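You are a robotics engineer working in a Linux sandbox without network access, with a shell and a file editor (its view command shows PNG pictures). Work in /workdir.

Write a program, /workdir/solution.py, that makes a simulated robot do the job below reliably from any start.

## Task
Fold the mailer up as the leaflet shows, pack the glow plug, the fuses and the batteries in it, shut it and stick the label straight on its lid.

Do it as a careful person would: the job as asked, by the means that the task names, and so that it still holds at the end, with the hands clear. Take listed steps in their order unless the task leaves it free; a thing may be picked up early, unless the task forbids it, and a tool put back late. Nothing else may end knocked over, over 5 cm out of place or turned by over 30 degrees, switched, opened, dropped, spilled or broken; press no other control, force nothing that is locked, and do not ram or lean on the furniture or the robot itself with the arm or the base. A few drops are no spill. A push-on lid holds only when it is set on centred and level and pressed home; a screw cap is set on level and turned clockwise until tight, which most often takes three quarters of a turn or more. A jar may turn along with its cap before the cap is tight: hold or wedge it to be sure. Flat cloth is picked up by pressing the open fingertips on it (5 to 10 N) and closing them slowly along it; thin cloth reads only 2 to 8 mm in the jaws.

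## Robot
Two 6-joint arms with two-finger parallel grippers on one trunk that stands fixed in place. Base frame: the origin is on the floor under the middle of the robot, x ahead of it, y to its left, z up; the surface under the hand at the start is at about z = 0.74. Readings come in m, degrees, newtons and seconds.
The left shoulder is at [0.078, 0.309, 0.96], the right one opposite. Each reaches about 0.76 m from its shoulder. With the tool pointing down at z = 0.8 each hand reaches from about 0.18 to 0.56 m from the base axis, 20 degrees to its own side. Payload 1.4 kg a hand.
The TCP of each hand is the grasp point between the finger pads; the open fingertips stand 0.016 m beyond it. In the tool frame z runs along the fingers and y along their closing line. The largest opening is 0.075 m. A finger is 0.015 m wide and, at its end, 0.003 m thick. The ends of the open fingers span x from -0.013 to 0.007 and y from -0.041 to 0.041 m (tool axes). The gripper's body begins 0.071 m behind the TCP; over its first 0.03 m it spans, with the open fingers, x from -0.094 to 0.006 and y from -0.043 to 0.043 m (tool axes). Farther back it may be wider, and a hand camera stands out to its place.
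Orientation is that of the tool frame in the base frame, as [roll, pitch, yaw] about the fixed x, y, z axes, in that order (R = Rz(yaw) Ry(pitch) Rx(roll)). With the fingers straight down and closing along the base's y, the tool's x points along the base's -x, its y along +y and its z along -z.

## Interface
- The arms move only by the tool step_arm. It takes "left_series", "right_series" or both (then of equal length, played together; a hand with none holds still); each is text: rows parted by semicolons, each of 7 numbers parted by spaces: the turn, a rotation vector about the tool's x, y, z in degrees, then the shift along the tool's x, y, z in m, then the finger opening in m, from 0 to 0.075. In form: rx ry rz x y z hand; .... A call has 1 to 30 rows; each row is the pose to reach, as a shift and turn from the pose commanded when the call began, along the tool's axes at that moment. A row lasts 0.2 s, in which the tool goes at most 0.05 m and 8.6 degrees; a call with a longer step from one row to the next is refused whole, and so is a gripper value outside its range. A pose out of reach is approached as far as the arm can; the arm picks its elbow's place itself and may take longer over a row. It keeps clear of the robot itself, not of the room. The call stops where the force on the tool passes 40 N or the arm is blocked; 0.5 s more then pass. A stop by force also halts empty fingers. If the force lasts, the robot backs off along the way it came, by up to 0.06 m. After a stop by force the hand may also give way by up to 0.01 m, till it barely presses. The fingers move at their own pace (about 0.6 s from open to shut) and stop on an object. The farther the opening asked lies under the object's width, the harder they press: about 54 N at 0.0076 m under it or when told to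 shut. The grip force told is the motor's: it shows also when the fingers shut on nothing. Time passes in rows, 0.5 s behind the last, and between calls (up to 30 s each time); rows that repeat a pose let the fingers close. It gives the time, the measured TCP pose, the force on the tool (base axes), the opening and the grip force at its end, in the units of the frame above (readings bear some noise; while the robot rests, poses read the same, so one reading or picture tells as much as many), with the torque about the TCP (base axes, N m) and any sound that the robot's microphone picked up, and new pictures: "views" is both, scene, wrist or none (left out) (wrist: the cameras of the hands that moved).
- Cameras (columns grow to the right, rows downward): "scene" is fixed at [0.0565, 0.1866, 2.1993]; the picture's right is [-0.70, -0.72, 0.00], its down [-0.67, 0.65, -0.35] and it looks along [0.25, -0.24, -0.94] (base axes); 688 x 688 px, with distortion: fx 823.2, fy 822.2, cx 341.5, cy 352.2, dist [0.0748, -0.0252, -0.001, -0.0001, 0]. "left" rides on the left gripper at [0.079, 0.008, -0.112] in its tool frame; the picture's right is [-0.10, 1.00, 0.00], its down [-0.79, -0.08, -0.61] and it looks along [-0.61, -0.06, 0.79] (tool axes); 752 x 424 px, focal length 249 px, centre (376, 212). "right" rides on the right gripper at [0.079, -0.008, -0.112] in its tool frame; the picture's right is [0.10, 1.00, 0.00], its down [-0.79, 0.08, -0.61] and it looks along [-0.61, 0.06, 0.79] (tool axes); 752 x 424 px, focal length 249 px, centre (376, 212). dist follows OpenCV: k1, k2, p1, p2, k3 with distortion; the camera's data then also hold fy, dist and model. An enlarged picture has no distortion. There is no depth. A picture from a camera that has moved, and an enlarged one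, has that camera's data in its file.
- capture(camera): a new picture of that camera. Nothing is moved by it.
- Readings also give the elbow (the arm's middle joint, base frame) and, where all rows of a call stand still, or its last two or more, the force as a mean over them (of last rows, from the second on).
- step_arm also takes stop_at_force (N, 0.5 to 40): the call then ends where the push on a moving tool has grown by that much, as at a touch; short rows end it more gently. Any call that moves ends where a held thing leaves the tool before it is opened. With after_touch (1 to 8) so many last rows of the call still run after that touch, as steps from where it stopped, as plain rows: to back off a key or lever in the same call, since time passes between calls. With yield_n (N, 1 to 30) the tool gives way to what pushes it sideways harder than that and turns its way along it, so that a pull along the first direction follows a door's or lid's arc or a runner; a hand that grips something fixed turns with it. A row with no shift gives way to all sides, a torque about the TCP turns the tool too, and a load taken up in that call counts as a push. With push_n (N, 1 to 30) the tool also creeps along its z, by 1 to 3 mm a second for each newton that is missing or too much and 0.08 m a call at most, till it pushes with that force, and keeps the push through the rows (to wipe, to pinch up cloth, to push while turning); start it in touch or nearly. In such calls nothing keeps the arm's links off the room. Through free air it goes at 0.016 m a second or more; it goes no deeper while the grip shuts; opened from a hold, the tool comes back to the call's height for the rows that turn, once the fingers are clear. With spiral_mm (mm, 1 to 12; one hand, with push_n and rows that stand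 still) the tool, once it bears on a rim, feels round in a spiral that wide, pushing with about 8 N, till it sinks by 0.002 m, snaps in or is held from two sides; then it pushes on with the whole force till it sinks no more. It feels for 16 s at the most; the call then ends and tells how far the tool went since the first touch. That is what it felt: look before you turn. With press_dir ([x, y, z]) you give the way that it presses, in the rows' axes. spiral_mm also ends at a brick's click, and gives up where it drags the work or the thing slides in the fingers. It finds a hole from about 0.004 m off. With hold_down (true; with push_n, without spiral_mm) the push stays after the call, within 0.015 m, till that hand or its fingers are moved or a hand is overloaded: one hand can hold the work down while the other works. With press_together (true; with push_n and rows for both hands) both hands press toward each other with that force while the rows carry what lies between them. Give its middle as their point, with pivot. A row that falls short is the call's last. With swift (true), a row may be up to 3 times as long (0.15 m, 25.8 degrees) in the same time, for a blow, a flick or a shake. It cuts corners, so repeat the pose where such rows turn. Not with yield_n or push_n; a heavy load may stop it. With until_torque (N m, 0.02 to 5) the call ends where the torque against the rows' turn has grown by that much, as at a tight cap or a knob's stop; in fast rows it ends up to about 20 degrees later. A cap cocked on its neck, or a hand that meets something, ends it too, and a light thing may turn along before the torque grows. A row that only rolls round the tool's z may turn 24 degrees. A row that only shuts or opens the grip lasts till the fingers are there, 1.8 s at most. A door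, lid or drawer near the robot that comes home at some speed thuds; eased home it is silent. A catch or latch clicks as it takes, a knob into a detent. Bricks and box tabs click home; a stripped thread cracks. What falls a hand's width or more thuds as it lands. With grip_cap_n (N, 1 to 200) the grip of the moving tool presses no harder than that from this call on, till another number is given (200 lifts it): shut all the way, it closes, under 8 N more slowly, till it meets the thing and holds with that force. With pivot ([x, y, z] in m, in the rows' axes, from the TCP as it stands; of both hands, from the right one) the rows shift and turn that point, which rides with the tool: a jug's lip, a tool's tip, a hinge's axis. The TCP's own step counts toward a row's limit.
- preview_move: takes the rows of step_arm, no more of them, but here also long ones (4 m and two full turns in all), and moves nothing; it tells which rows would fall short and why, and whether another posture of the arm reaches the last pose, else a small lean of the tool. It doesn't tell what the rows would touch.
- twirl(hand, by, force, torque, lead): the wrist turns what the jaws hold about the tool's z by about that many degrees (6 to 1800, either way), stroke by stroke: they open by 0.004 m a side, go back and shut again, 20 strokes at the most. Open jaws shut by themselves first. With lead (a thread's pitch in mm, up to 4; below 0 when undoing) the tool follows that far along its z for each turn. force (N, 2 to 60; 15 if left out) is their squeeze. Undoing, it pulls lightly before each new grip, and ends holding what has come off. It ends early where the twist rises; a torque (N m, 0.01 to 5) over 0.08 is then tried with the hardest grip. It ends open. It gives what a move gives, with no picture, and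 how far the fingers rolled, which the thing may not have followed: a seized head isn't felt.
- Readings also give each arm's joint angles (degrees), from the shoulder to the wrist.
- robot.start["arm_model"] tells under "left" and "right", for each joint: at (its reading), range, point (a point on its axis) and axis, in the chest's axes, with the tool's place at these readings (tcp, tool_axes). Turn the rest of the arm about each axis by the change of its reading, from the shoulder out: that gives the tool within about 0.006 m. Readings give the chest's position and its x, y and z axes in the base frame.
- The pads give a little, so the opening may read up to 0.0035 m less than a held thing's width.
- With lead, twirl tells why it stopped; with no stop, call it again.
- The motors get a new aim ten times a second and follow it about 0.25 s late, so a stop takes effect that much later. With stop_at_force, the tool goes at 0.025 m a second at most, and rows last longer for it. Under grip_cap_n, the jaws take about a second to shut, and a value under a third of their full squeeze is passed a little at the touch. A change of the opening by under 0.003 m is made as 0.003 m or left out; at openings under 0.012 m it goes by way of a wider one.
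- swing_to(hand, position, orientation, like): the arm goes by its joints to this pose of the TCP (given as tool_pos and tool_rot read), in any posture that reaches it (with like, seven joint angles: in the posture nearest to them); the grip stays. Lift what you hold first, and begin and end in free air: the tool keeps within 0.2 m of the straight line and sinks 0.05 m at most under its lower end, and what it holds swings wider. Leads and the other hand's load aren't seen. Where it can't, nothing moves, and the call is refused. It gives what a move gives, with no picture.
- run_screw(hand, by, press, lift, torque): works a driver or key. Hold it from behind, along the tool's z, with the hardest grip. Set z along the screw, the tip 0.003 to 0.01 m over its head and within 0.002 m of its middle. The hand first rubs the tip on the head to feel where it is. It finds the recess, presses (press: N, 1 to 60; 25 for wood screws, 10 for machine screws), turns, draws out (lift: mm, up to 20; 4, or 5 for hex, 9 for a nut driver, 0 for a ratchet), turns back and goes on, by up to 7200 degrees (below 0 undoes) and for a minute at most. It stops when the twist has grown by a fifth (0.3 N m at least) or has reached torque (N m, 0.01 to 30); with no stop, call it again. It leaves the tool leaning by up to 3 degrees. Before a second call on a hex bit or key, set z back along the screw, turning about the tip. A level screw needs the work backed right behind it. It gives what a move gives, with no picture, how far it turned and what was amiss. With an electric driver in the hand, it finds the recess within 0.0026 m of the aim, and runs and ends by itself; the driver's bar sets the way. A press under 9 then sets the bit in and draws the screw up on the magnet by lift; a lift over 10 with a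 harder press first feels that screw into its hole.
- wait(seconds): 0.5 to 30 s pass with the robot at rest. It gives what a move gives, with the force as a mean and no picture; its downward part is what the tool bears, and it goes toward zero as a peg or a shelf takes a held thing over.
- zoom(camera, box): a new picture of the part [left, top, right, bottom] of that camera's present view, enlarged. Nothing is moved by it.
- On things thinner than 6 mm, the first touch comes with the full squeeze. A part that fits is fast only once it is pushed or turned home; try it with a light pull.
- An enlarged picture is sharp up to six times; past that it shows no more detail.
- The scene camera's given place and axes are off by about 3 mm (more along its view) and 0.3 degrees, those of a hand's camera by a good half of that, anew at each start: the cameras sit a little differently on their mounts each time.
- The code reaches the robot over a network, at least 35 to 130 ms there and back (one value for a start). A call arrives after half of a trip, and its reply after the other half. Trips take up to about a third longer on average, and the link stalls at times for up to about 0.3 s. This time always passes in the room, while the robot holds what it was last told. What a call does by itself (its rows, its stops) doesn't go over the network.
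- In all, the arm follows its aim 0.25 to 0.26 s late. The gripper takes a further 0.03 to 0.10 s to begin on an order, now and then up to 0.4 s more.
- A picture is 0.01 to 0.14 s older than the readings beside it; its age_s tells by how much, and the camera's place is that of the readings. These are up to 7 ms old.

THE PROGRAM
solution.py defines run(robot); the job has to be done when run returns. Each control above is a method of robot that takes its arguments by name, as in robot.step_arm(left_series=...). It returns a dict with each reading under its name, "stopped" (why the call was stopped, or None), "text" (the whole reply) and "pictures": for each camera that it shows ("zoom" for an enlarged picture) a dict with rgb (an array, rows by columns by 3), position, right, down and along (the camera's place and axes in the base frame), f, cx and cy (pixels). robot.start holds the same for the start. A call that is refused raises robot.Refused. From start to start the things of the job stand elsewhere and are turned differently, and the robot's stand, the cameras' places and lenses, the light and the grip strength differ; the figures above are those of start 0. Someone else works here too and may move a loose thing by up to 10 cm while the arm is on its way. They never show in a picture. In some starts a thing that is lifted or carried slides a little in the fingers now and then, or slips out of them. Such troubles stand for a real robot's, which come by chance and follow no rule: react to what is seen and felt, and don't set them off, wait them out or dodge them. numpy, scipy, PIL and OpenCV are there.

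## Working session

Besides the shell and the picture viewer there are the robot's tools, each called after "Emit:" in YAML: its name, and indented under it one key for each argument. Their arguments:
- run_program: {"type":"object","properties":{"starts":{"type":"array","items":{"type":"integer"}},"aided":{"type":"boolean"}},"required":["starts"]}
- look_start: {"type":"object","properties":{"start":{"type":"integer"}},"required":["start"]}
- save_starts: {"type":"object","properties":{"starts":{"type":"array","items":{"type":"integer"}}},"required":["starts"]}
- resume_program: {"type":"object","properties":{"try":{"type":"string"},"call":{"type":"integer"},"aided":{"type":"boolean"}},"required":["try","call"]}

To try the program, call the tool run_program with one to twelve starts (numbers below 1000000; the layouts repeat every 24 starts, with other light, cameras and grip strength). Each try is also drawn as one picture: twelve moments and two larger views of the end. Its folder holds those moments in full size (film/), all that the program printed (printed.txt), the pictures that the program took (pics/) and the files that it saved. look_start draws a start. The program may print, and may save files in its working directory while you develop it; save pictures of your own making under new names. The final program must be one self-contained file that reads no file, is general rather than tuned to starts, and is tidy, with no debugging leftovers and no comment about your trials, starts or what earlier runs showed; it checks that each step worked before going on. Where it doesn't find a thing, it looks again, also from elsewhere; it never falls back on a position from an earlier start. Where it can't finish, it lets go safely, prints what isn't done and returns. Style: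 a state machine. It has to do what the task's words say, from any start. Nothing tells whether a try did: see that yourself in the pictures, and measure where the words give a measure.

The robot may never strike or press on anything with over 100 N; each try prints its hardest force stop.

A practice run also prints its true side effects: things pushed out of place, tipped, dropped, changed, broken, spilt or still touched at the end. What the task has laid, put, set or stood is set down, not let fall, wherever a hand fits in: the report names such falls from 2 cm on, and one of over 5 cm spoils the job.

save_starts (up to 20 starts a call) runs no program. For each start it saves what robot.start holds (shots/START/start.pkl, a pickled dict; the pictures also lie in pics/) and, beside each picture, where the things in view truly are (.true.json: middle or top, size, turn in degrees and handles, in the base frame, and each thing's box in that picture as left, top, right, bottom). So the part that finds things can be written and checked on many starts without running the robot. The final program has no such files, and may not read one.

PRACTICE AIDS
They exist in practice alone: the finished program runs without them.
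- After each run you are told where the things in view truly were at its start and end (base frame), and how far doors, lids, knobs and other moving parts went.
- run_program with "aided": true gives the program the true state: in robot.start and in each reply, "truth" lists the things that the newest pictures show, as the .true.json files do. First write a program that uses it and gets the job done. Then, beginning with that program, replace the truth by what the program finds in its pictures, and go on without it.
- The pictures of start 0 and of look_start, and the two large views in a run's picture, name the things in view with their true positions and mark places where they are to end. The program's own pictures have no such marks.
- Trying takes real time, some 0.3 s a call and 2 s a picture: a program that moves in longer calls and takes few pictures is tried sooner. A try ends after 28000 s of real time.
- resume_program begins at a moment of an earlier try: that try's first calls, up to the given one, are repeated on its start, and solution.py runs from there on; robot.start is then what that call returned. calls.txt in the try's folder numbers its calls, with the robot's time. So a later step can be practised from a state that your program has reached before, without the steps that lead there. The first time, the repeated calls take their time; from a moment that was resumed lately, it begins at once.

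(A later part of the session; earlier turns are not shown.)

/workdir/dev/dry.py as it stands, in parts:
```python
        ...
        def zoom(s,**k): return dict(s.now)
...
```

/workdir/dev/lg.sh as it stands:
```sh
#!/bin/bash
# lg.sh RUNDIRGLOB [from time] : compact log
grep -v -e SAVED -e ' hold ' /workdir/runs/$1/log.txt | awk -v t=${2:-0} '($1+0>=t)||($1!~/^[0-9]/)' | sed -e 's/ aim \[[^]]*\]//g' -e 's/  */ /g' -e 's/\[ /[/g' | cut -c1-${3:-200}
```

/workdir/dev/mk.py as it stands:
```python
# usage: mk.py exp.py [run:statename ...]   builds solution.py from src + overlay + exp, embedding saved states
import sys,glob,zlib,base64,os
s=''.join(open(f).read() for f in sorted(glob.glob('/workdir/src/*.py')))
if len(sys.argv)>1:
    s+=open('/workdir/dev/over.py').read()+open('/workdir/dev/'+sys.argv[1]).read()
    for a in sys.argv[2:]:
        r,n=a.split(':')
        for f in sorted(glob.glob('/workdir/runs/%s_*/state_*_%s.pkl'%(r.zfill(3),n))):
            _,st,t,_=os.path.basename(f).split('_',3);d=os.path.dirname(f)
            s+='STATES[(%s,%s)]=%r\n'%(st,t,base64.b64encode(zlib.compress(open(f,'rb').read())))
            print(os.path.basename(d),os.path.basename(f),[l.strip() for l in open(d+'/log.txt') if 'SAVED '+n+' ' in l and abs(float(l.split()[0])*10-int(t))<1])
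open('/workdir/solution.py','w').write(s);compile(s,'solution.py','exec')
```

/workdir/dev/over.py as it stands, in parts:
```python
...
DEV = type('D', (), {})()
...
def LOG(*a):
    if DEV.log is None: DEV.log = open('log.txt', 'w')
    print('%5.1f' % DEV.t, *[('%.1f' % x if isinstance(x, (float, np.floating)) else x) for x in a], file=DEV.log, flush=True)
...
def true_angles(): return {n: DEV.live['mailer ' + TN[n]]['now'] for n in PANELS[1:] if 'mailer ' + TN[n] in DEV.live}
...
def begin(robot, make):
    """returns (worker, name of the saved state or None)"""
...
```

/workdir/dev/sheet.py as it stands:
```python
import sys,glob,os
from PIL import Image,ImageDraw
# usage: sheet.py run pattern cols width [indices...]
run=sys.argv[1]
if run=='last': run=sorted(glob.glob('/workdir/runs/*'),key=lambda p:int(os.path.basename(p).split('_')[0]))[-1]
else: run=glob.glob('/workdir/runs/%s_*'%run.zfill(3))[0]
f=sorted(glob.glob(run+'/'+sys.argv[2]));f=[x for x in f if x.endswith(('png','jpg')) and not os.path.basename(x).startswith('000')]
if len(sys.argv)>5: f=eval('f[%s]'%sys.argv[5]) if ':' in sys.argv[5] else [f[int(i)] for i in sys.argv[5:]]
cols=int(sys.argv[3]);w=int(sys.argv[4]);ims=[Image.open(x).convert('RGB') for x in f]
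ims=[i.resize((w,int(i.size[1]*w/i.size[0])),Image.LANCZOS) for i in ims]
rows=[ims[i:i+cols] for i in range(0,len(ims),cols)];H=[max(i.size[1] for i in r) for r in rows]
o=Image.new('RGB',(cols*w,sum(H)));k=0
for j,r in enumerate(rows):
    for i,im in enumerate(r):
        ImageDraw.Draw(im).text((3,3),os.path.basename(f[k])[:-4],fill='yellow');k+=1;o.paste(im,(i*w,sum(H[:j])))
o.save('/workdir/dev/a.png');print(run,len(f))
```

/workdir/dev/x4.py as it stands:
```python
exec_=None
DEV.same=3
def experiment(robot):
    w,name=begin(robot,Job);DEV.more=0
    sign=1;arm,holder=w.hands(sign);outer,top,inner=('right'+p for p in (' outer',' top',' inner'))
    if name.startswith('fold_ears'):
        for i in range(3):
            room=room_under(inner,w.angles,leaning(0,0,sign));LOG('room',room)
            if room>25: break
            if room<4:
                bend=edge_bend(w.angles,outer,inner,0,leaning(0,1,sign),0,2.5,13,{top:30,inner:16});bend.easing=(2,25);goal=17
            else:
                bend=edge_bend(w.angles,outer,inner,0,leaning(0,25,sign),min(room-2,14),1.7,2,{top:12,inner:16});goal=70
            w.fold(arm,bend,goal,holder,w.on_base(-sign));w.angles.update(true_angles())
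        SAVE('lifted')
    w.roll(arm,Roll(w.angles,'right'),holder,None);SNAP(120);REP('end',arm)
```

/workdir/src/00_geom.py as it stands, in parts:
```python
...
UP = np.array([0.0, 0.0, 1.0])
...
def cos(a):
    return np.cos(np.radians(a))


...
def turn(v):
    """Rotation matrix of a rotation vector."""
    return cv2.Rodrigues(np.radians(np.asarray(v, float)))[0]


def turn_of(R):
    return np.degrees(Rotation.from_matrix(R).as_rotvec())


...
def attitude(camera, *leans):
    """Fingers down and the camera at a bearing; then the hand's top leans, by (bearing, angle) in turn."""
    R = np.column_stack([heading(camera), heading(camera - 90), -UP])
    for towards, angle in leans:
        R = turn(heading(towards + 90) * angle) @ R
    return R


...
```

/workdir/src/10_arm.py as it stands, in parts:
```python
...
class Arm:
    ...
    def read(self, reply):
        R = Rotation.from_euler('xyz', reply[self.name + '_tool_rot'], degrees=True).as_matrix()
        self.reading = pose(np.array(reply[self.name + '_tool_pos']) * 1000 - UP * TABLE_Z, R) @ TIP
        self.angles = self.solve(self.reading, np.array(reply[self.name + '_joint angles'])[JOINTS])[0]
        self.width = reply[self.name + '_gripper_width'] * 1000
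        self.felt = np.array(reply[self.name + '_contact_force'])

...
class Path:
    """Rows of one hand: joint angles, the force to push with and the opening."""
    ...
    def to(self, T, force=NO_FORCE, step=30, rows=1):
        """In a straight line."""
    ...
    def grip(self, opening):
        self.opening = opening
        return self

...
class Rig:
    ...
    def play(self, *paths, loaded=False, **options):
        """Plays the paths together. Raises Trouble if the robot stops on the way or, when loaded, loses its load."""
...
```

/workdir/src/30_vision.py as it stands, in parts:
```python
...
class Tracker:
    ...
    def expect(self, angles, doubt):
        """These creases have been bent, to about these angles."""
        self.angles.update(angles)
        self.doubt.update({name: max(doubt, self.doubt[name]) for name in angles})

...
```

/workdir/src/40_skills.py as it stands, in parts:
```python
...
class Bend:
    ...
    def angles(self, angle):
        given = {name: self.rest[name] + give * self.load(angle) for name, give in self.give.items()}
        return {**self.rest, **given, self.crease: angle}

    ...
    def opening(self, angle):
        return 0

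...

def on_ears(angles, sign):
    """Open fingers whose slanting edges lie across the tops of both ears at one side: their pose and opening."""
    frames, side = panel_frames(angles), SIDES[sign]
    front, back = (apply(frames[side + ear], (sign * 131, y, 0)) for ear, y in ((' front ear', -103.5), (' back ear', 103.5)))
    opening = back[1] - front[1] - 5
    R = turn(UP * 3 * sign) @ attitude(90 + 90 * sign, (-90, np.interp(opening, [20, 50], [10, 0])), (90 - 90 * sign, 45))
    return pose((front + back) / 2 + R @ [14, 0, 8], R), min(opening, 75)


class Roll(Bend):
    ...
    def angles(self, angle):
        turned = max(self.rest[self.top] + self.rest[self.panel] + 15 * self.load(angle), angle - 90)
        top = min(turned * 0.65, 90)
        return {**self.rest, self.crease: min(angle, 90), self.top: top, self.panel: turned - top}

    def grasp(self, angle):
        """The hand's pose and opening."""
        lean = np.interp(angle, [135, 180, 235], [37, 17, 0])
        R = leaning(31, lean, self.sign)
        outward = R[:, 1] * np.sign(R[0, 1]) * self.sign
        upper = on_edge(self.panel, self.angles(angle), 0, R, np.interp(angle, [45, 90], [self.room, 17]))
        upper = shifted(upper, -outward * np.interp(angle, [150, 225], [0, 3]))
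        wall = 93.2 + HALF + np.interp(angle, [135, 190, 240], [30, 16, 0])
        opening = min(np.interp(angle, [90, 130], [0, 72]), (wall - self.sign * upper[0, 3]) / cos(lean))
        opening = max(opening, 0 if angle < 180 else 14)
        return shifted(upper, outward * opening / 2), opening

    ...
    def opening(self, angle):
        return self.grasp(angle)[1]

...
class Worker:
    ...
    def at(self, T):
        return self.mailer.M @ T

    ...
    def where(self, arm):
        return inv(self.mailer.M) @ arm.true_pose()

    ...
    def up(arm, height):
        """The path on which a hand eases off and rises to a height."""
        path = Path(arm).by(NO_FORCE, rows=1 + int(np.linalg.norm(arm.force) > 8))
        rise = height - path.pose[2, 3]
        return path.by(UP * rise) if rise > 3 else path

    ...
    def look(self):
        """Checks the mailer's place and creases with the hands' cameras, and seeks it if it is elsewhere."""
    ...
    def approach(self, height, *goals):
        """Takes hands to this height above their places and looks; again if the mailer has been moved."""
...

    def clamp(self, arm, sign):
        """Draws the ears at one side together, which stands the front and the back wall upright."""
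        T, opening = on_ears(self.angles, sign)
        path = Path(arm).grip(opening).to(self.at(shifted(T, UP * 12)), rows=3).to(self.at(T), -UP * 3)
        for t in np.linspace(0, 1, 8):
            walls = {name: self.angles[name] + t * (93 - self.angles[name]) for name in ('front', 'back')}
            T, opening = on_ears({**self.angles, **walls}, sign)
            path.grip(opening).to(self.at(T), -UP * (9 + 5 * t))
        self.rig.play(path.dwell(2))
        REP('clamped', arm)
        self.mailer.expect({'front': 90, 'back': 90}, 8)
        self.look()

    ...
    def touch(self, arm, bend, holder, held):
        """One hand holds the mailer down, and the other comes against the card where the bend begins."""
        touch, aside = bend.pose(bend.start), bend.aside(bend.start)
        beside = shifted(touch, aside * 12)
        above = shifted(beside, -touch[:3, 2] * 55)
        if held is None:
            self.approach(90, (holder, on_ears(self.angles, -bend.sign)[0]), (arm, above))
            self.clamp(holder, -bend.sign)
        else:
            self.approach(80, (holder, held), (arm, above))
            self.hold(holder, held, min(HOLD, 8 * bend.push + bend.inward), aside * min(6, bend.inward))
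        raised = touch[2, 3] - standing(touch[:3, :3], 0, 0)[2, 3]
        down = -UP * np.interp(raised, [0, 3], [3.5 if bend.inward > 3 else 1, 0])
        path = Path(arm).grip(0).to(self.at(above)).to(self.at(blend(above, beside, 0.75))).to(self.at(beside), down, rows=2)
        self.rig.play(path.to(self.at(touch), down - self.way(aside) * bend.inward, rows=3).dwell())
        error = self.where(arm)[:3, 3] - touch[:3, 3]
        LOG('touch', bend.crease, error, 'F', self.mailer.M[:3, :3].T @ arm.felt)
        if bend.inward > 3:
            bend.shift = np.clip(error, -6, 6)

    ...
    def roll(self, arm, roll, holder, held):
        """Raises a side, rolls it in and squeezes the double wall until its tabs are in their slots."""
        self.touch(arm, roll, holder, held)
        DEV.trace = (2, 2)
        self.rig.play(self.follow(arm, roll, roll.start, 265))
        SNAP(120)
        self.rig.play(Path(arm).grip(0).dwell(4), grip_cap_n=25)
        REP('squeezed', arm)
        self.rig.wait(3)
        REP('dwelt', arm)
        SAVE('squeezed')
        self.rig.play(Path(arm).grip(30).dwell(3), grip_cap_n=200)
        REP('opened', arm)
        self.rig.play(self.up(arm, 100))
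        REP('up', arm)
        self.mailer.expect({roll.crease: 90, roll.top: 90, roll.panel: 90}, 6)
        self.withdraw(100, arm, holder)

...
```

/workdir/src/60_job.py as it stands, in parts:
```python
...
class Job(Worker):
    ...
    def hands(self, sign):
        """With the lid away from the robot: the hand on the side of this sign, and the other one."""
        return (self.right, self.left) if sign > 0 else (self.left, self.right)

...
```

```bash
cd /workdir; dev/lg.sh '029*' 0 230; grep -c . runs/029*/calls.txt;  tail -12 runs/029*/calls.txt | cut -c1-100
```

```text
272.2 resumed (44, 2721) lifted
276.4 see29 lr ok 628/76 d0,0,0 fl=12() Rou=33()
280.6 clamped l [-79.4 -3.2 53.6] F [-4.6 1.5 13.9] w 21.5 | fr=92 ba=72 Rto=22 Rin=6 LF=92 LB=82 @414,-4,-91 t0
280.6 see30 lr ok 461/85 d-0,-0,0 ba=75(72) li=-2()
283.9 touch right outer [-2.7 -2.9 -0.2] F [1.6 -1.9 1.8]
283.9 !card -1 row 9 r:right inner 21
285.2 r2 r [118.2 -2.9 94.9] F [0.9 -0.7 -2.3] | RF=89 RB=85 Rou=65 Rto=29 Rin=8 LF=92 LB=82 @414,-4,-91 t0
286.2 r4 r [84. -3.5 95.6] F [2.1 -2.7 1.1] | RF=89 RB=88 Rou=87 Rto=31 Rin=9 LF=92 LB=82 @414,-4,-91 t0
287.2 r6 r [76. -4.2 86.7] F [2. -1.9 6. ] w 19.9 | RF=90 RB=96 Rou=90 Rto=47 Rin=13 LF=92 LB=82 @414,-4,-91 t0
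288.2 r8 r [68.7 -3.6 95.9] F [-0.6 -3.5 9.3] w 58.9 | RF=90 RB=90 Rou=86 Rto=66 Rin=14 LF=92 LB=82 @414,-4,-91 t0
289.2 r10 r [58.7 -4. 99.3] F [1.6 -6.8 10.1] w 71.0 | fr=92 RF=90 RB=101 Rou=90 Rto=64 Rin=17 LF=92 LB=82 @414,-4,-91 t0
290.2 r12 r [53.2 -4. 93.3] F [5.6 -11.1 22.1] w 71.0 | fr=92 RF=90 RB=101 Rou=91 Rto=61 Rin=31 LF=92 LB=82 @414,-4,-91 t0
291.3 r14 r [54.5 -2.2 83.5] F [4.9 -14.9 25.7] w 63.6 | fr=92 RF=90 RB=100 Rou=91 Rto=60 Rin=35 LF=92 LB=82 @415,-4,-91 t0
292.3 r16 r [54.4 30.8 81.9] F [2.8 -6.4 17.5] w 52.6 | fr=92 RF=90 RB=100 Rou=90 Rto=60 Rin=36 LF=92 LB=82 @433,-1,-81 t0
293.3 r18 r [60.8 31.6 77. ] F [1.6 -7.3 21.3] w 36.7 | fr=92 RF=90 RB=100 Rou=90 Rto=60 Rin=35 LF=92 LB=82 @433,-1,-81 t0
294.3 r20 r [69.1 31.6 75. ] F [2.4 -9.2 25.6] w 20.7 | fr=92 RF=90 RB=100 Rou=90 Rto=60 Rin=35 LF=93 LB=82 @433,-1,-80 t0
295.1 r21 r [68.2 43.3 76. ] F [0.3 -2.8 14.9] w 14.0 | fr=92 RF=91 RB=100 Rou=90 Rto=60 Rin=36 LF=96 LB=82 @439,3,-76 t0
295.1 !card 1 row 0 r:right front ear 4
297.1 squeezed r [72.1 44. 75.7] F [2.3 -2.5 14.2] | fr=92 RF=92 RB=100 Rou=90 Rto=60 Rin=36 LF=97 LB=82 @440,3,-76 t0
300.7 dwelt r [71.9 43.9 75.6] F [1.5 -2.5 12.6] | fr=92 RF=92 RB=100 Rou=90 Rto=61 Rin=36 LF=97 LB=82 @440,3,-76 t0
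302.1 opened r [58.6 44.5 77.7] F [0.6 -1.2 11.9] w 30.0 | fr=92 RF=90 RB=99 Rou=90 Rto=60 Rin=36 LF=97 LB=82 @440,3,-76 t0
303.6 up r [84.4 10.6 106.3] F [0.6 -0.7 0. ] w 30.0 | fr=92 RF=90 Rou=78 Rto=45 Rin=24 LF=95 LB=82 @434,-1,-80 t0
305.0 see31 lr FAIL 161/265 d0,0,0 fr=91(79) Rou=90(78) Rto=91(45) Rin=91(24)
305.0 see32 lr FAIL 93/484 d0,0,0 fr=91(79) Rou=91(78) Rto=88(45) Rin=88(24)
305.0 see33 lr FAIL 169/368 d0,0,0 fr=91(79) ba=79() li=0() Rou=93(78) Rto=89(45) Rin=89(24)
305.0 see34 lr FAIL 103/439 d0,0,0 fr=90(79) Rou=89(78) Rto=90(45) Rin=90(24)
305.0 TRACE [('run', 1357), ('experiment', 1374), ('roll', 1085), ('withdraw', 1003), ('look', 970)] <run_path>.Trouble: the mailer is not to be seen
206
195 293.3 s step_arm
196 294.3 s step_arm
197 295.1 s step_arm
198 295.2 s zoom
199 297.1 s step_arm
200 300.7 s wait
201 302.1 s step_arm
202 303.6 s step_arm
203 305.0 s step_arm
204 305.1 s capture
205 305.2 s capture
206 305.6 s capture
```

```bash
cd /workdir; sed -n 5,20p runs/029*/log.txt | cut -c1-120 | sed 's/  */ /g'; ls runs/029*/film; python3 dev/sheet.py 29 'film/0[5-8]*' 2 700
```

```text
283.9 touch right outer [-2.7 -2.9 -0.2] F [ 1.6 -1.9 1.8]
283.9 !card -1 row 9 r:right inner 21
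285.2 r2 r [118.2 -2.9 94.9] aim [120.9 -0. 94.4] F [ 0.9 -0.7 -2.3] | RF=89 RB=85 Rou=65 Rto=29 Rin=8 LF=92 LB
286.2 r4 r [84. -3.5 95.6] aim [83.8 -0. 97.1] F [ 2.1 -2.7 1.1] | RF=89 RB=88 Rou=87 Rto=31 Rin=9 LF=92 LB=82 @4
287.2 r6 r [76. -4.2 86.7] aim [73.8 -0. 87.1] F [ 2. -1.9 6. ] w 19.9 | RF=90 RB=96 Rou=90 Rto=47 Rin=13 LF=92 
288.2 r8 r [68.7 -3.6 95.9] aim [89.5 -0. 75.3] F [-0.6 -3.5 9.3] w 58.9 | RF=90 RB=90 Rou=86 Rto=66 Rin=14 LF=92 
289.2 r10 r [58.7 -4. 99.3] aim [90.4 -0. 67.9] F [ 1.6 -6.8 10.1] w 71.0 | fr=92 RF=90 RB=101 Rou=90 Rto=64 Rin=1
290.2 r12 r [53.2 -4. 93.3] aim [84.2 -0. 59.7] F [ 5.6 -11.1 22.1] w 71.0 | fr=92 RF=90 RB=101 Rou=91 Rto=61 Ri
291.3 r14 r [54.5 -2.2 83.5] aim [80. -0. 49.6] F [ 4.9 -14.9 25.7] w 63.6 | fr=92 RF=90 RB=100 Rou=91 Rto=60 Ri
292.3 r16 r [54.4 30.8 81.9] aim [78.1 -0. 38.4] F [ 2.8 -6.4 17.5] w 52.6 | fr=92 RF=90 RB=100 Rou=90 Rto=60 Rin=3
293.3 r18 r [60.8 31.6 77. ] aim [79. -0. 28.6] F [ 1.6 -7.3 21.3] w 36.7 | fr=92 RF=90 RB=100 Rou=90 Rto=60 Rin=3
294.3 r20 r [69.1 31.6 75. ] aim [84.4 0. 21.6] F [ 2.4 -9.2 25.6] w 20.7 | fr=92 RF=90 RB=100 Rou=90 Rto=60 Rin=3
295.1 r21 r [68.2 43.3 76. ] aim [88.5 0. 20. ] F [ 0.3 -2.8 14.9] w 14.0 | fr=92 RF=91 RB=100 Rou=90 Rto=60 Rin=3
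295.1 !card 1 row 0 r:right front ear 4
297.1 squeezed r [72.1 44. 75.7] aim [88.5 0. 20. ] F [ 2.3 -2.5 14.2] | fr=92 RF=92 RB=100 Rou=90 Rto=60 Rin=36 LF=9
300.7 dwelt r [71.9 43.9 75.6] aim [88.5 0. 20. ] F [ 1.5 -2.5 12.6] | fr=92 RF=92 RB=100 Rou=90 Rto=61 Rin=36 LF=97 L
00_237s.png
01_251s.png
02_251s.png
03_268s.png
04_268s.png
05_284s.png
06_284s.png
07_301s.png
08_301s.png
09_306s.png
10_306s.png
11_306s.png
/workdir/runs/029_start44 4
```

View /workdir/dev/a.png

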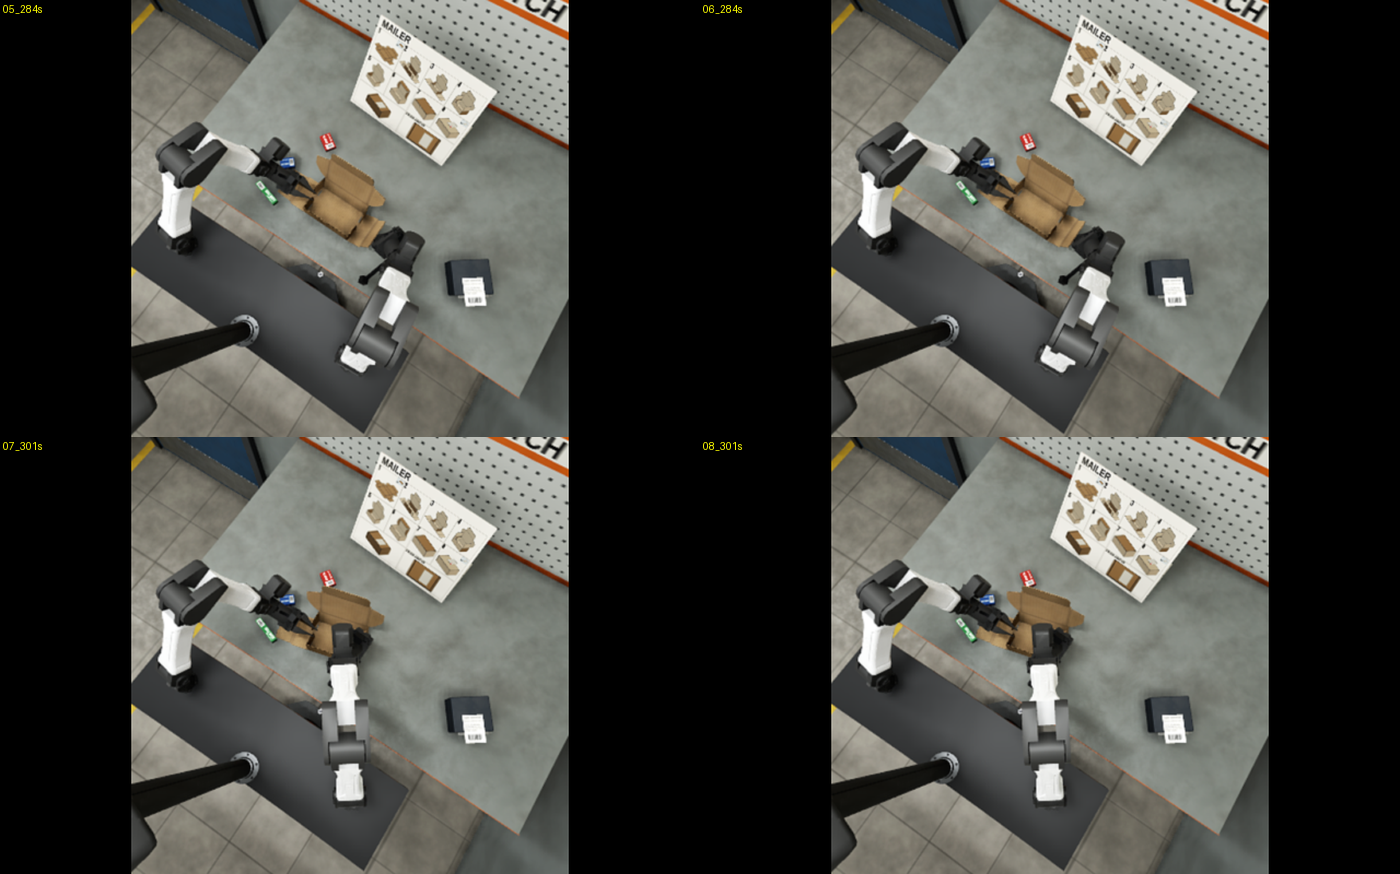

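```bash
cd /workdir; python3 - <<'E'
p='src/40_skills.py';s=open(p).read()
s=s.replace("R = turn(UP * 3 * sign) @ attitude(90 + 90 * sign, (-90, np.interp(opening, [20, 50], [10, 0])), (90 - 90 * sign, 45))","R = attitude(90 + 90 * sign, (90 - 90 * sign, 50))")
s=s.replace("lean = np.interp(angle, [135, 180, 235], [37, 17, 0])","lean = np.interp(angle, [90, 180, 235], [30, 15, 0])")
s=s.replace("opening = min(np.interp(angle, [90, 130], [0, 72]), (wall - self.sign * upper[0, 3]) / cos(lean))\n        opening = max(opening, 0 if angle < 180 else 14)",
 "opening = 72 if angle < 135 else np.clip((wall - self.sign * upper[0, 3]) / cos(lean), 14, 72)")
s=s.replace("path = Path(arm).grip(0).to(self.at(above))","path = Path(arm).grip(bend.opening(bend.start)).to(self.at(above))")
s=s.replace("        self.mailer.expect({roll.crease: 90, roll.top: 90, roll.panel: 90}, 6)\n","        self.mailer.expect(true_angles(), 6)\n")
open(p,'w').write(s)
E
python3 dev/mk.py x4.py 28:lifted
```

```text
028_start44 state_44_2721_lifted.pkl ['272.1 == SAVED lifted call 179']
```

Emit:
resume_program:
  try: "028_start44"
  call: 179
  aided: true

```text
start 44: the program ran to its end; ended at 309 s after 28 calls; force stops 0; side effects: none; picture: runs/030_start44/film.png
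truly, at the start (base frame, m): mailer middle [0.43, 0.029, 0.741], turned 169.0 degrees; glow plug middle [0.342, 0.237, 0.749], turned 74.0 degrees; mailer inside top [0.43, 0.025, 0.743], turned 169.0 degrees; fuses middle [0.62, 0.158, 0.748], turned -116.0 degrees; batteries middle [0.474, 0.239, 0.748], turned -46.0 degrees; label middle [0.425, -0.518, 0.815], turned -54.0 degrees; mailer right lid wing middle [0.297, -0.119, 0.741], turned to 0.0 degrees (shut 90.0, open 0.0); mailer right back ear middle [0.302, -0.032, 0.741], turned to 0.0 degrees (shut 90.0, open 0.0); mailer lid middle [0.398, -0.138, 0.741], turned to -0.0 degrees (shut 90.0, open 0.0); mailer back wall middle [0.414, -0.056, 0.741], turned to -0.0 degrees (shut 90.0, open 0.0); mailer tuck flap middle [0.383, -0.217, 0.741], turned to -0.0 degrees (shut 90.0, open 0.0); mailer right front ear middle [0.333, 0.133, 0.741], turned to -0.0 degrees (shut 90.0, open 0.0); mailer right outer wall middle [0.31, 0.052, 0.741], turned to -0.0 degrees (shut 90.0, open 0.0); mailer right wall top middle [0.278, 0.058, 0.741], turned to -0.0 degrees (shut 90.0, open 0.0); mailer right inner wall middle [0.247, 0.064, 0.741], turned to -0.0 degrees (shut 90.0, open 0.0); mailer left lid wing middle [0.5, -0.158, 0.741], turned to 0.0 degrees (shut 90.0, open 0.0)
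truly, at the end (base frame, m): mailer middle [0.414, -0.014, 0.741], turned -91.0 degrees; glow plug middle [0.342, 0.237, 0.749], turned 74.0 degrees; mailer inside top [0.418, -0.014, 0.743], turned -91.0 degrees; fuses middle [0.621, 0.165, 0.748], turned -124.0 degrees; batteries middle [0.473, 0.24, 0.748], turned -48.0 degrees; label middle [0.425, -0.518, 0.815], turned -54.0 degrees; mailer right inner wall middle [0.412, -0.121, 0.81], turned to 65.4 degrees (shut 90.0, open 0.0); mailer right front ear middle [0.375, -0.104, 0.773], turned to 87.1 degrees (shut 90.0, open 0.0); mailer right wall top middle [0.411, -0.144, 0.79], turned to 28.7 degrees (shut 90.0, open 0.0); mailer left lid wing middle [0.501, 0.087, 0.852], turned to 0.0 degrees (shut 90.0, open 0.0); mailer right back ear middle [0.452, -0.107, 0.775], turned to 84.9 degrees (shut 90.0, open 0.0); mailer right outer wall middle [0.412, -0.126, 0.764], turned to 51.1 degrees (shut 90.0, open 0.0); mailer right lid wing middle [0.496, -0.119, 0.852], turned to 0.1 degrees (shut 90.0, open 0.0); mailer front wall middle [0.352, -0.013, 0.77], turned to 78.8 degrees (shut 90.0, open 0.0); mailer lid middle [0.499, -0.016, 0.851], turned to 2.2 degrees (shut 90.0, open 0.0); mailer back wall middle [0.478, -0.015, 0.77], turned to 74.6 degrees (shut 90.0, open 0.0)
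truly, parts that move: mailer right lid wing turns from 90 (shut) to 0 (open) degrees: 0 at the start, 0 to 0.2 on the way, 0.1 at the end; mailer right back ear turns from 90 (shut) to 0 (open) degrees: 0 at the start, 0 to 100.1 on the way, 84.9 at the end; mailer lid turns from 90 (shut) to 0 (open) degrees: -0 at the start, -0 to 2.6 on the way, 2.2 at the end; mailer back wall turns from 90 (shut) to 0 (open) degrees: -0 at the start, -0 to 74.6 on the way, 74.6 at the end; mailer tuck flap turns from 90 (shut) to 0 (open) degrees: -0 at the start, -0 to 14.5 on the way, 14.5 at the end; mailer right front ear turns from 90 (shut) to 0 (open) degrees: -0 at the start, -0 to 106 on the way, 87.1 at the end; mailer right outer wall turns from 90 (shut) to 0 (open) degrees: -0 at the start, -0 to 91 on the way, 51.1 at the end; mailer right wall top turns from 90 (shut) to 0 (open) degrees: -0 at the start, -0 to 58.2 on the way, 28.7 at the end
```

```bash
cd /workdir; cat > dev/lga.sh <<'E'
#!/bin/bash
grep -v -e SAVED -e ' hold ' /workdir/runs/$1/log.txt | awk -v t=${2:-0} '($1+0>=t)||($1!~/^[0-9]/)' | sed -e 's/  */ /g' -e 's/\[ /[/g' -e 's/\.[0-9]*\([] ]\)/\1/g' | cut -c1-${3:-200}
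E
chmod +x dev/lga.sh; dev/lga.sh '030*' 0 230
```

```text
272 resumed (44, 2721) lifted
276 see29 lr ok 612/73 d0,0,0 fl=11() Rou=33()
280 clamped l [-77 -2 52] aim [-77 0 51] F [-4 0 16] w 21 | fr=92 ba=72 Rto=22 Rin=6 LF=90 LB=82 @415,-5,-92 t0
280 see30 lr ok 507/80 d0,0,0 ba=73(72)
283 touch right outer [-3 -3 -0] F [0 -0 2]
283 !card 3 row 4 r:right inner 21
285 r2 r [148 -3 76] aim [152 -0 76] F [1 -0 -1] w 72 | RF=89 RB=85 Rou=66 Rto=28 Rin=8 LF=90 LB=82 @415,-5,-92 t0
286 r4 r [114 -4 77] aim [115 -0 79] F [1 -2 2] w 72 | RF=89 RB=89 Rou=88 Rto=31 Rin=9 LF=90 LB=82 @415,-5,-92 t0
287 r6 r [98 -2 76] aim [97 -0 76] F [2 -1 -1] w 72 | RF=90 RB=95 Rou=90 Rto=43 Rin=14 LF=90 LB=82 @415,-5,-92 t0
288 r8 r [98 -2 77] aim [98 -0 78] F [2 -0 -1] w 72 | RF=90 RB=95 Rou=90 Rto=44 Rin=14 LF=90 LB=82 @415,-5,-92 t0
289 r10 r [92 -1 74] aim [91 -0 76] F [3 -2 1] w 65 | RF=90 RB=98 Rou=90 Rto=53 Rin=18 LF=90 LB=82 @415,-5,-92 t0
290 r12 r [87 -1 62] aim [84 -0 63] F [3 -2 4] w 65 | fr=92 RF=90 RB=100 Rou=90 Rto=58 Rin=38 LF=90 LB=82 @415,-5,-92 t0
291 r14 r [77 1 52] aim [80 -0 50] F [1 -3 3] w 63 | fr=92 RF=106 RB=98 Rou=91 Rto=48 Rin=64 LF=92 LB=82 @415,-5,-92 t0
292 r16 r [72 3 42] aim [78 -0 38] F [0 -2 4] w 52 | fr=92 ba=72 RF=103 RB=95 Rou=91 Rto=42 Rin=83 LF=92 LB=82 @415,-5,-92 t0
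293 r18 r [78 3 39] aim [79 -0 28] F [5 -4 10] w 37 | fr=92 RF=101 RB=93 Rou=91 Rto=34 Rin=106 LF=92 LB=82 @415,-5,-92 t0
294 r20 r [83 3 38] aim [84 0 21] F [2 -3 17] w 30 | fr=92 RF=90 RB=90 Rou=90 Rto=32 Rin=115 LF=93 LB=82 @415,-5,-91 t0
295 r21 r [84 3 38] aim [88 0 20 ] F [1 -1 9] w 29 | fr=92 RF=90 RB=90 Rou=90 Rto=33 Rin=115 LF=93 LB=82 @415,-5,-91 t0
295 !card 1 row 0 r:right front ear 4
296 squeezed r [83 3 38] aim [88 0 20 ] F [2 -2 9] w 29 | fr=92 RF=90 RB=89 Rou=90 Rto=35 Rin=112 LF=93 LB=82 @415,-5,-91 t0
300 dwelt r [83 3 38] aim [88 0 20 ] F [1 -3 8 ] w 29 | fr=92 RF=90 RB=89 Rou=90 Rto=36 Rin=112 LF=94 LB=82 @415,-5,-91 t0
303 opened r [84 5 40] aim [88 0 20 ] F [1 -0 0] w 31 | fr=92 RF=90 RB=89 Rou=89 Rto=35 Rin=112 LF=95 LB=82 @415,-4,-91 t0
305 STOPPED stopped in row 4 (right hand): the held thing left the tool; the commanded pose is now the measured one
306 up r [88 0 100] aim [88 -0 100 ] F [1 -1 -2] w 29 | RF=88 RB=85 Rou=51 Rto=29 Rin=65 LF=82 LB=82 @414,-14,-91 t0
307 see31 lr ok 486/163 d1,1,0 fr=92(79) ba=75() Rou=44(51) Rin=68(65) Lwi=-4(0)
307 end r [80 -2 93] aim [79 -3 92] F [0 0 -1] w 29 | fr=79 ba=75 li=2 RF=87 RB=85 Rou=51 Rto=29 Rin=65 @414,-14,-91 t0
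```

```bash
cd /workdir; ls runs/030*/pics | grep png; python3 - <<'E'
import cv2,glob,numpy as np
f=sorted(glob.glob('/workdir/runs/030*/pics/*left.png'));z=sorted(glob.glob('/workdir/runs/030*/pics/*zoom.png'))
a=[cv2.resize(cv2.imread(x)[100:330,230:520],None,fx=2.4,fy=2.4,interpolation=cv2.INTER_CUBIC) for x in f[-3:-1]]
b=[cv2.resize(cv2.imread(x),(696,696)) for x in z[-2:]]
cv2.imwrite('/workdir/dev/a.png',np.vstack([np.hstack(a),np.hstack(b)]))
E
```

```text
216_right.png
218_left.png
219_right.png
221_left.png
222_right.png
236_zoom.png
244_left.png
245_right.png
246_zoom.png
```

View /workdir/dev/a.png

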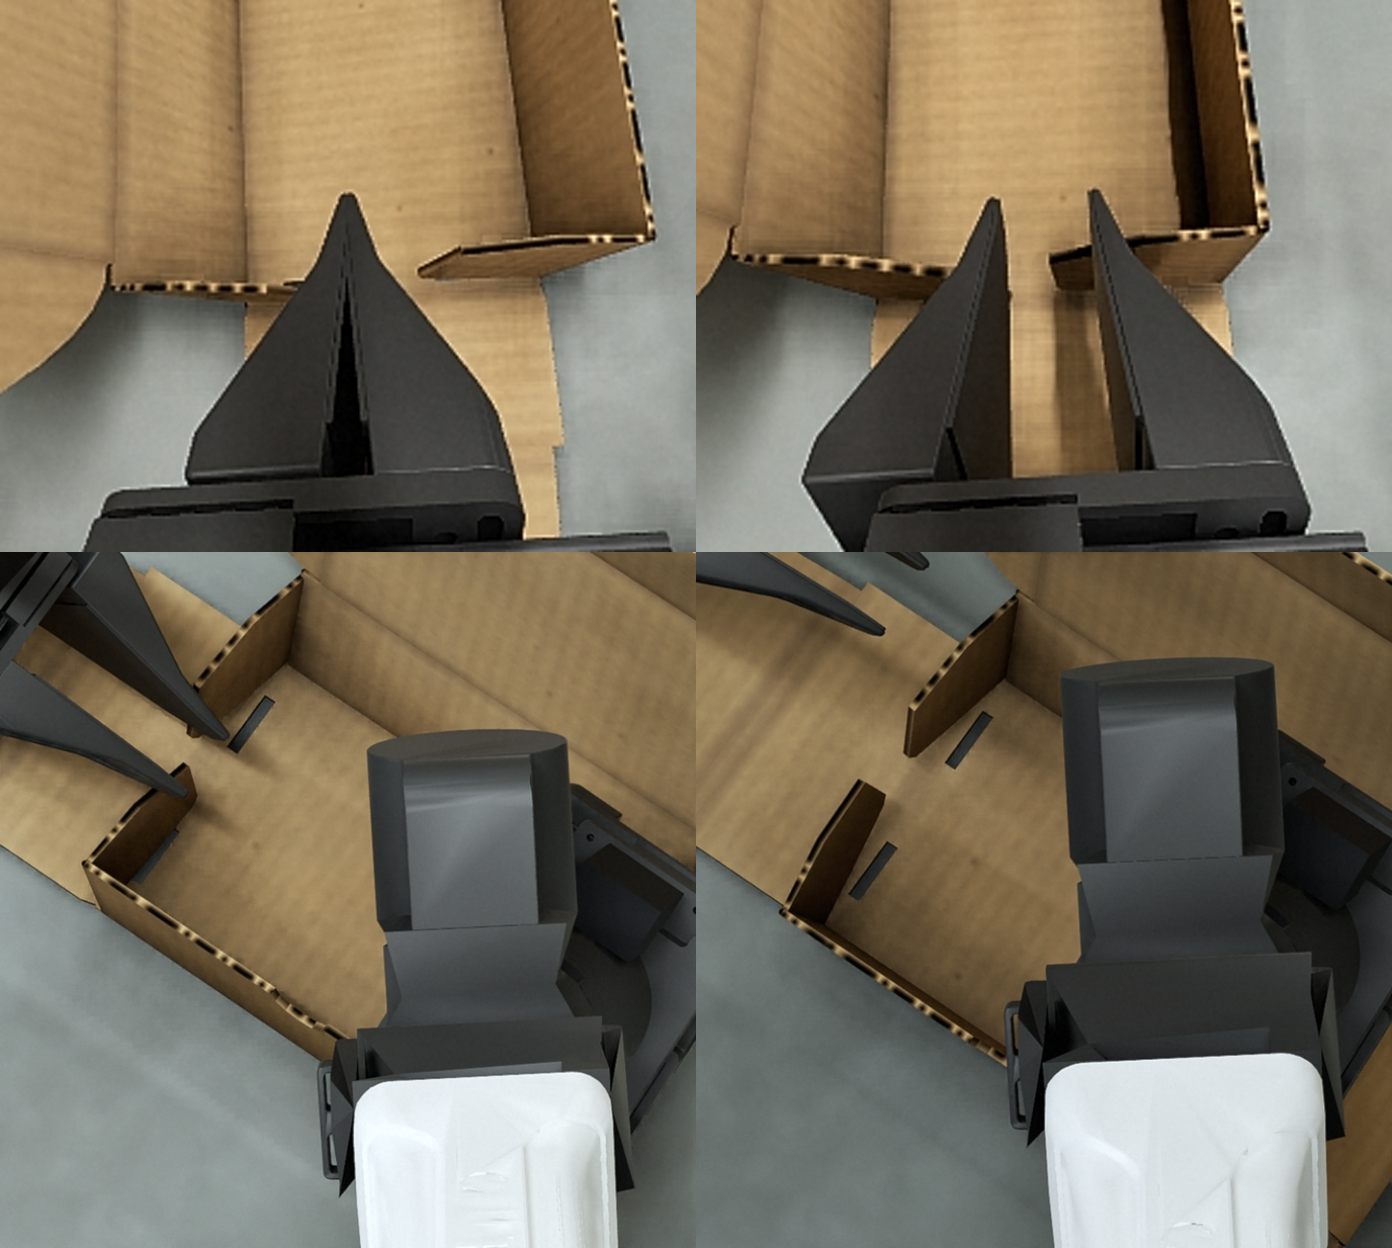

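```bash
cd /workdir; python3 - <<'E'
p='src/40_skills.py';s=open(p).read()
s=s.replace("def on_ears(angles, sign):","def on_ears(angles, sign, tilt=0):")
s=s.replace("R = attitude(90 + 90 * sign, (90 - 90 * sign, 50))","R = attitude(90 + 90 * sign, (90 - 90 * sign, 50), (90, tilt))")
s=s.replace("def clamp(self, arm, sign):","def clamp(self, arm, sign, tilt=0):")
s=s.replace("T, opening = on_ears(self.angles, sign)\n","T, opening = on_ears(self.angles, sign, tilt)\n").replace("on_ears({**self.angles, **walls}, sign)","on_ears({**self.angles, **walls}, sign, tilt)")
open(p,'w').write(s)
E
cat > dev/x5.py <<'E'
def experiment(robot):
    w,name=begin(robot,Job);DEV.more=0
    arm,holder=w.hands(1)
    w.approach(90,(holder,on_ears(w.angles,-1)[0]))
    for i,tilt in enumerate((0,0,4)):
        DEV.trace=(3,1) if i==0 else (4,3)
        w.clamp(holder,-1,tilt);LOG('rot',turn_of(w.where(holder)[:3,:3]@on_ears(w.angles,-1)[0][:3,:3].T))
        w.rig.play(w.up(holder,85));w.angles.update(true_angles());w.look();w.angles.update(true_angles())
E
python3 dev/mk.py x5.py 28:lifted
```

```text
028_start44 state_44_2721_lifted.pkl ['272.1 == SAVED lifted call 179']
```

Emit:
resume_program:
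  try: "028_start44"
  call: 179
  aided: true

```text
start 44: the program ran to its end; ended at 308 s after 40 calls; force stops 0; side effects: none; picture: runs/031_start44/film.png
truly, at the start (base frame, m): mailer middle [0.43, 0.029, 0.741], turned 169.0 degrees; glow plug middle [0.342, 0.237, 0.749], turned 74.0 degrees; mailer inside top [0.43, 0.025, 0.743], turned 169.0 degrees; fuses middle [0.62, 0.158, 0.748], turned -116.0 degrees; batteries middle [0.474, 0.239, 0.748], turned -46.0 degrees; label middle [0.425, -0.518, 0.815], turned -54.0 degrees; mailer right lid wing middle [0.297, -0.119, 0.741], turned to 0.0 degrees (shut 90.0, open 0.0); mailer right back ear middle [0.302, -0.032, 0.741], turned to 0.0 degrees (shut 90.0, open 0.0); mailer lid middle [0.398, -0.138, 0.741], turned to -0.0 degrees (shut 90.0, open 0.0); mailer back wall middle [0.414, -0.056, 0.741], turned to -0.0 degrees (shut 90.0, open 0.0); mailer tuck flap middle [0.383, -0.217, 0.741], turned to -0.0 degrees (shut 90.0, open 0.0); mailer right front ear middle [0.333, 0.133, 0.741], turned to -0.0 degrees (shut 90.0, open 0.0); mailer right outer wall middle [0.31, 0.052, 0.741], turned to -0.0 degrees (shut 90.0, open 0.0); mailer right wall top middle [0.278, 0.058, 0.741], turned to -0.0 degrees (shut 90.0, open 0.0); mailer right inner wall middle [0.247, 0.064, 0.741], turned to -0.0 degrees (shut 90.0, open 0.0); mailer left lid wing middle [0.5, -0.158, 0.741], turned to 0.0 degrees (shut 90.0, open 0.0)
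truly, at the end (base frame, m): mailer middle [0.419, -0.006, 0.741], turned -92.0 degrees; glow plug middle [0.342, 0.237, 0.749], turned 74.0 degrees; mailer inside top [0.423, -0.006, 0.743], turned -92.0 degrees; fuses middle [0.621, 0.165, 0.748], turned -124.0 degrees; batteries middle [0.473, 0.24, 0.748], turned -48.0 degrees; label middle [0.425, -0.518, 0.815], turned -54.0 degrees; mailer left front ear middle [0.384, 0.085, 0.773], turned to 90.1 degrees (shut 90.0, open 0.0); mailer left back ear middle [0.462, 0.086, 0.775], turned to 82.4 degrees (shut 90.0, open 0.0); mailer left lid wing middle [0.507, 0.095, 0.852], turned to 0.0 degrees (shut 90.0, open 0.0); mailer right inner wall middle [0.414, -0.167, 0.802], turned to 6.5 degrees (shut 90.0, open 0.0); mailer left outer wall middle [0.423, 0.117, 0.742], turned to 0.3 degrees (shut 90.0, open 0.0); mailer left wall top middle [0.424, 0.149, 0.742], turned to 0.0 degrees (shut 90.0, open 0.0); mailer lid middle [0.504, -0.008, 0.851], turned to 1.9 degrees (shut 90.0, open 0.0); mailer right wall top middle [0.415, -0.151, 0.774], turned to 22.3 degrees (shut 90.0, open 0.0); mailer front wall middle [0.357, -0.004, 0.77], turned to 78.8 degrees (shut 90.0, open 0.0); mailer back wall middle [0.483, -0.008, 0.77], turned to 74.6 degrees (shut 90.0, open 0.0)
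truly, parts that move: mailer right lid wing turns from 90 (shut) to 0 (open) degrees: 0 at the start, 0 to 0.2 on the way, 0.1 at the end; mailer right back ear turns from 90 (shut) to 0 (open) degrees: 0 at the start, 0 to 0 on the way, 0 at the end; mailer lid turns from 90 (shut) to 0 (open) degrees: -0 at the start, -0 to 2.6 on the way, 1.9 at the end; mailer back wall turns from 90 (shut) to 0 (open) degrees: -0 at the start, -0 to 86.6 on the way, 74.6 at the end; mailer tuck flap turns from 90 (shut) to 0 (open) degrees: -0 at the start, -0 to -0 on the way, -0 at the end; mailer right front ear turns from 90 (shut) to 0 (open) degrees: -0 at the start, -0 to 87 on the way, 87 at the end; mailer right outer wall turns from 90 (shut) to 0 (open) degrees: -0 at the start, -0 to -0 on the way, -0 at the end; mailer right wall top turns from 90 (shut) to 0 (open) degrees: -0 at the start, -0 to 22.4 on the way, 22.3 at the end
```

```bash
cd /workdir; dev/lga.sh '031*' 0 230 | sed 's/R[a-zA-Z]*=[0-9]* //g'
```

```text
272 resumed (44, 2721) lifted
276 see29 lr ok 731/65 d-0,0,0
278 r3 l [-77 9 80] aim [-77 5 79] F [0 -0 2 ] w 74 | fr=67 ba=58 LF=90 LB=82 @418,-5,-91 t0
279 r4 l [-77 2 68] aim [-77 5 67] F [-1 -1 4] w 74 | fr=67 ba=61 LF=90 LB=84 @418,-5,-91 t0
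280 r5 l [-77 0 66] aim [-77 5 67] F [-2 -1 10] w 74 | fr=67 ba=64 LF=90 LB=85 @418,-5,-91 t0
280 r6 l [-76 -0 66 ] aim [-77 4 66] F [-2 -0 12] w 71 | fr=68 ba=66 LF=91 LB=86 @418,-5,-91 t0
282 r7 l [-76 -0 64] aim [-77 3 64] F [-1 0 12 ] w 62 | fr=72 ba=71 LF=91 LB=86 @418,-5,-91 t0
283 r8 l [-76 -0 62] aim [-77 3 62] F [-0 -0 12] w 52 | fr=77 ba=74 LF=91 LB=86 @418,-5,-91 t0
283 r9 l [-76 0 60] aim [-77 2 60] F [-2 0 13] w 44 | fr=82 ba=77 LF=91 LB=86 @418,-5,-91 t0
284 r10 l [-76 0 58] aim [-77 1 57] F [-2 1 14] w 36 | fr=86 ba=80 LF=91 LB=86 @418,-5,-91 t0
285 r11 l [-76 0 55] aim [-77 0 54] F [-2 -0 15] w 28 | fr=89 ba=83 LF=92 LB=86 @418,-5,-91 t0
286 r12 l [-77 0 52] aim [-77 0 51] F [-3 1 15] w 21 | fr=92 ba=86 LF=91 LB=86 @418,-5,-91 t0
287 r13 l [-77 0 52] aim [-77 0 51] F [-2 1 15] w 21 | fr=92 ba=86 LF=91 LB=86 @418,-5,-91 t0
288 r14 l [-77 0 52] aim [-77 0 51] F [-1 0 16] w 21 | fr=92 ba=86 LF=91 LB=86 @418,-5,-91 t0
288 clamped l [-77 0 52] aim [-77 0 51] F [-1 0 16] w 21 | fr=92 ba=86 LF=91 LB=86 @418,-5,-91 t0
288 see30 lr ok 576/89 d-0,0,0 fr=92(92) ba=86(86)
288 rot [-0 -0 0]
290 see31 lr ok 676/66 d0,-0,-0
292 r4 l [-75 0 63] aim [-77 2 62 ] F [0 -1 5] w 50 | fr=79 ba=76 LF=90 LB=83 @418,-6,-91 t0
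293 r7 l [-75 1 60] aim [-77 1 59] F [-1 0 12] w 41 | fr=82 ba=78 LF=92 LB=84 @418,-6,-91 t0
294 r10 l [-76 2 56] aim [-77 0 55 ] F [-1 0 14] w 28 | fr=88 ba=83 LF=92 LB=85 @418,-6,-91 t0
296 r13 l [-75 2 53] aim [-77 0 51] F [-1 0 15] w 19 | fr=91 ba=87 LF=93 LB=85 @418,-6,-91 t0
297 r14 l [-75 2 53] aim [-77 0 51] F [-1 -0 15] w 19 | fr=91 ba=87 LF=93 LB=85 @418,-6,-91 t0
297 clamped l [-75 2 53] aim [-77 0 51] F [-1 -0 15] w 19 | fr=91 ba=87 LF=93 LB=85 @418,-6,-91 t0
297 see32 lr ok 551/79 d-0,0,0 ba=85(87) LF=90(93)
297 rot [-0 -1 0]
299 see33 lr ok 665/66 d0,0,-0
301 r4 l [-76 -1 63] aim [-77 2 62 ] F [-0 -2 4] w 49 | fr=79 ba=78 LF=90 LB=83 @420,-6,-92 t0
302 r7 l [-76 -0 61] aim [-77 1 59] F [-0 0 12] w 41 | fr=82 ba=78 LF=91 LB=83 @420,-6,-92 t0
304 r10 l [-76 -0 58] aim [-77 1 55 ] F [-2 1 15] w 28 | fr=90 ba=80 LF=91 LB=84 @419,-6,-92 t0
305 r13 l [-76 -0 55] aim [-77 0 51] F [-2 0 15] w 21 | fr=92 ba=75 LF=91 LB=82 @419,-6,-92 t0
306 r14 l [-76 -0 55] aim [-77 0 51] F [-2 1 16] w 21 | fr=92 ba=75 LF=91 LB=82 @419,-6,-92 t0
306 clamped l [-76 -0 55] aim [-77 0 51] F [-2 1 16] w 21 | fr=92 ba=75 LF=91 LB=82 @419,-6,-92 t0
306 see34 lr ok 634/85 d0,0,-0 fr=92(92) ba=74(75) Rou=28()
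306 rot [-5 -1 0]
308 see35 lr ok 678/86 d0,0,-0
```

```bash
cd /workdir; python3 - <<'E'
import cv2,glob,numpy as np
f=sorted(glob.glob('/workdir/runs/031*/pics/*left.png'));g=sorted(glob.glob('/workdir/runs/031*/pics/*right.png'));print(f[-7:])
a=[cv2.resize(cv2.imread(x)[100:424,150:520],None,fx=1.9,fy=1.9,interpolation=cv2.INTER_CUBIC) for x in (f[-6],f[-2])]
cv2.imwrite('/workdir/dev/a.png',np.hstack(a))
E
```

```text
['/workdir/runs/031_start44/pics/218_left.png', '/workdir/runs/031_start44/pics/233_left.png', '/workdir/runs/031_start44/pics/236_left.png', '/workdir/runs/031_start44/pics/243_left.png', '/workdir/runs/031_start44/pics/246_left.png', '/workdir/runs/031_start44/pics/254_left.png', '/workdir/runs/031_start44/pics/257_left.png']
```

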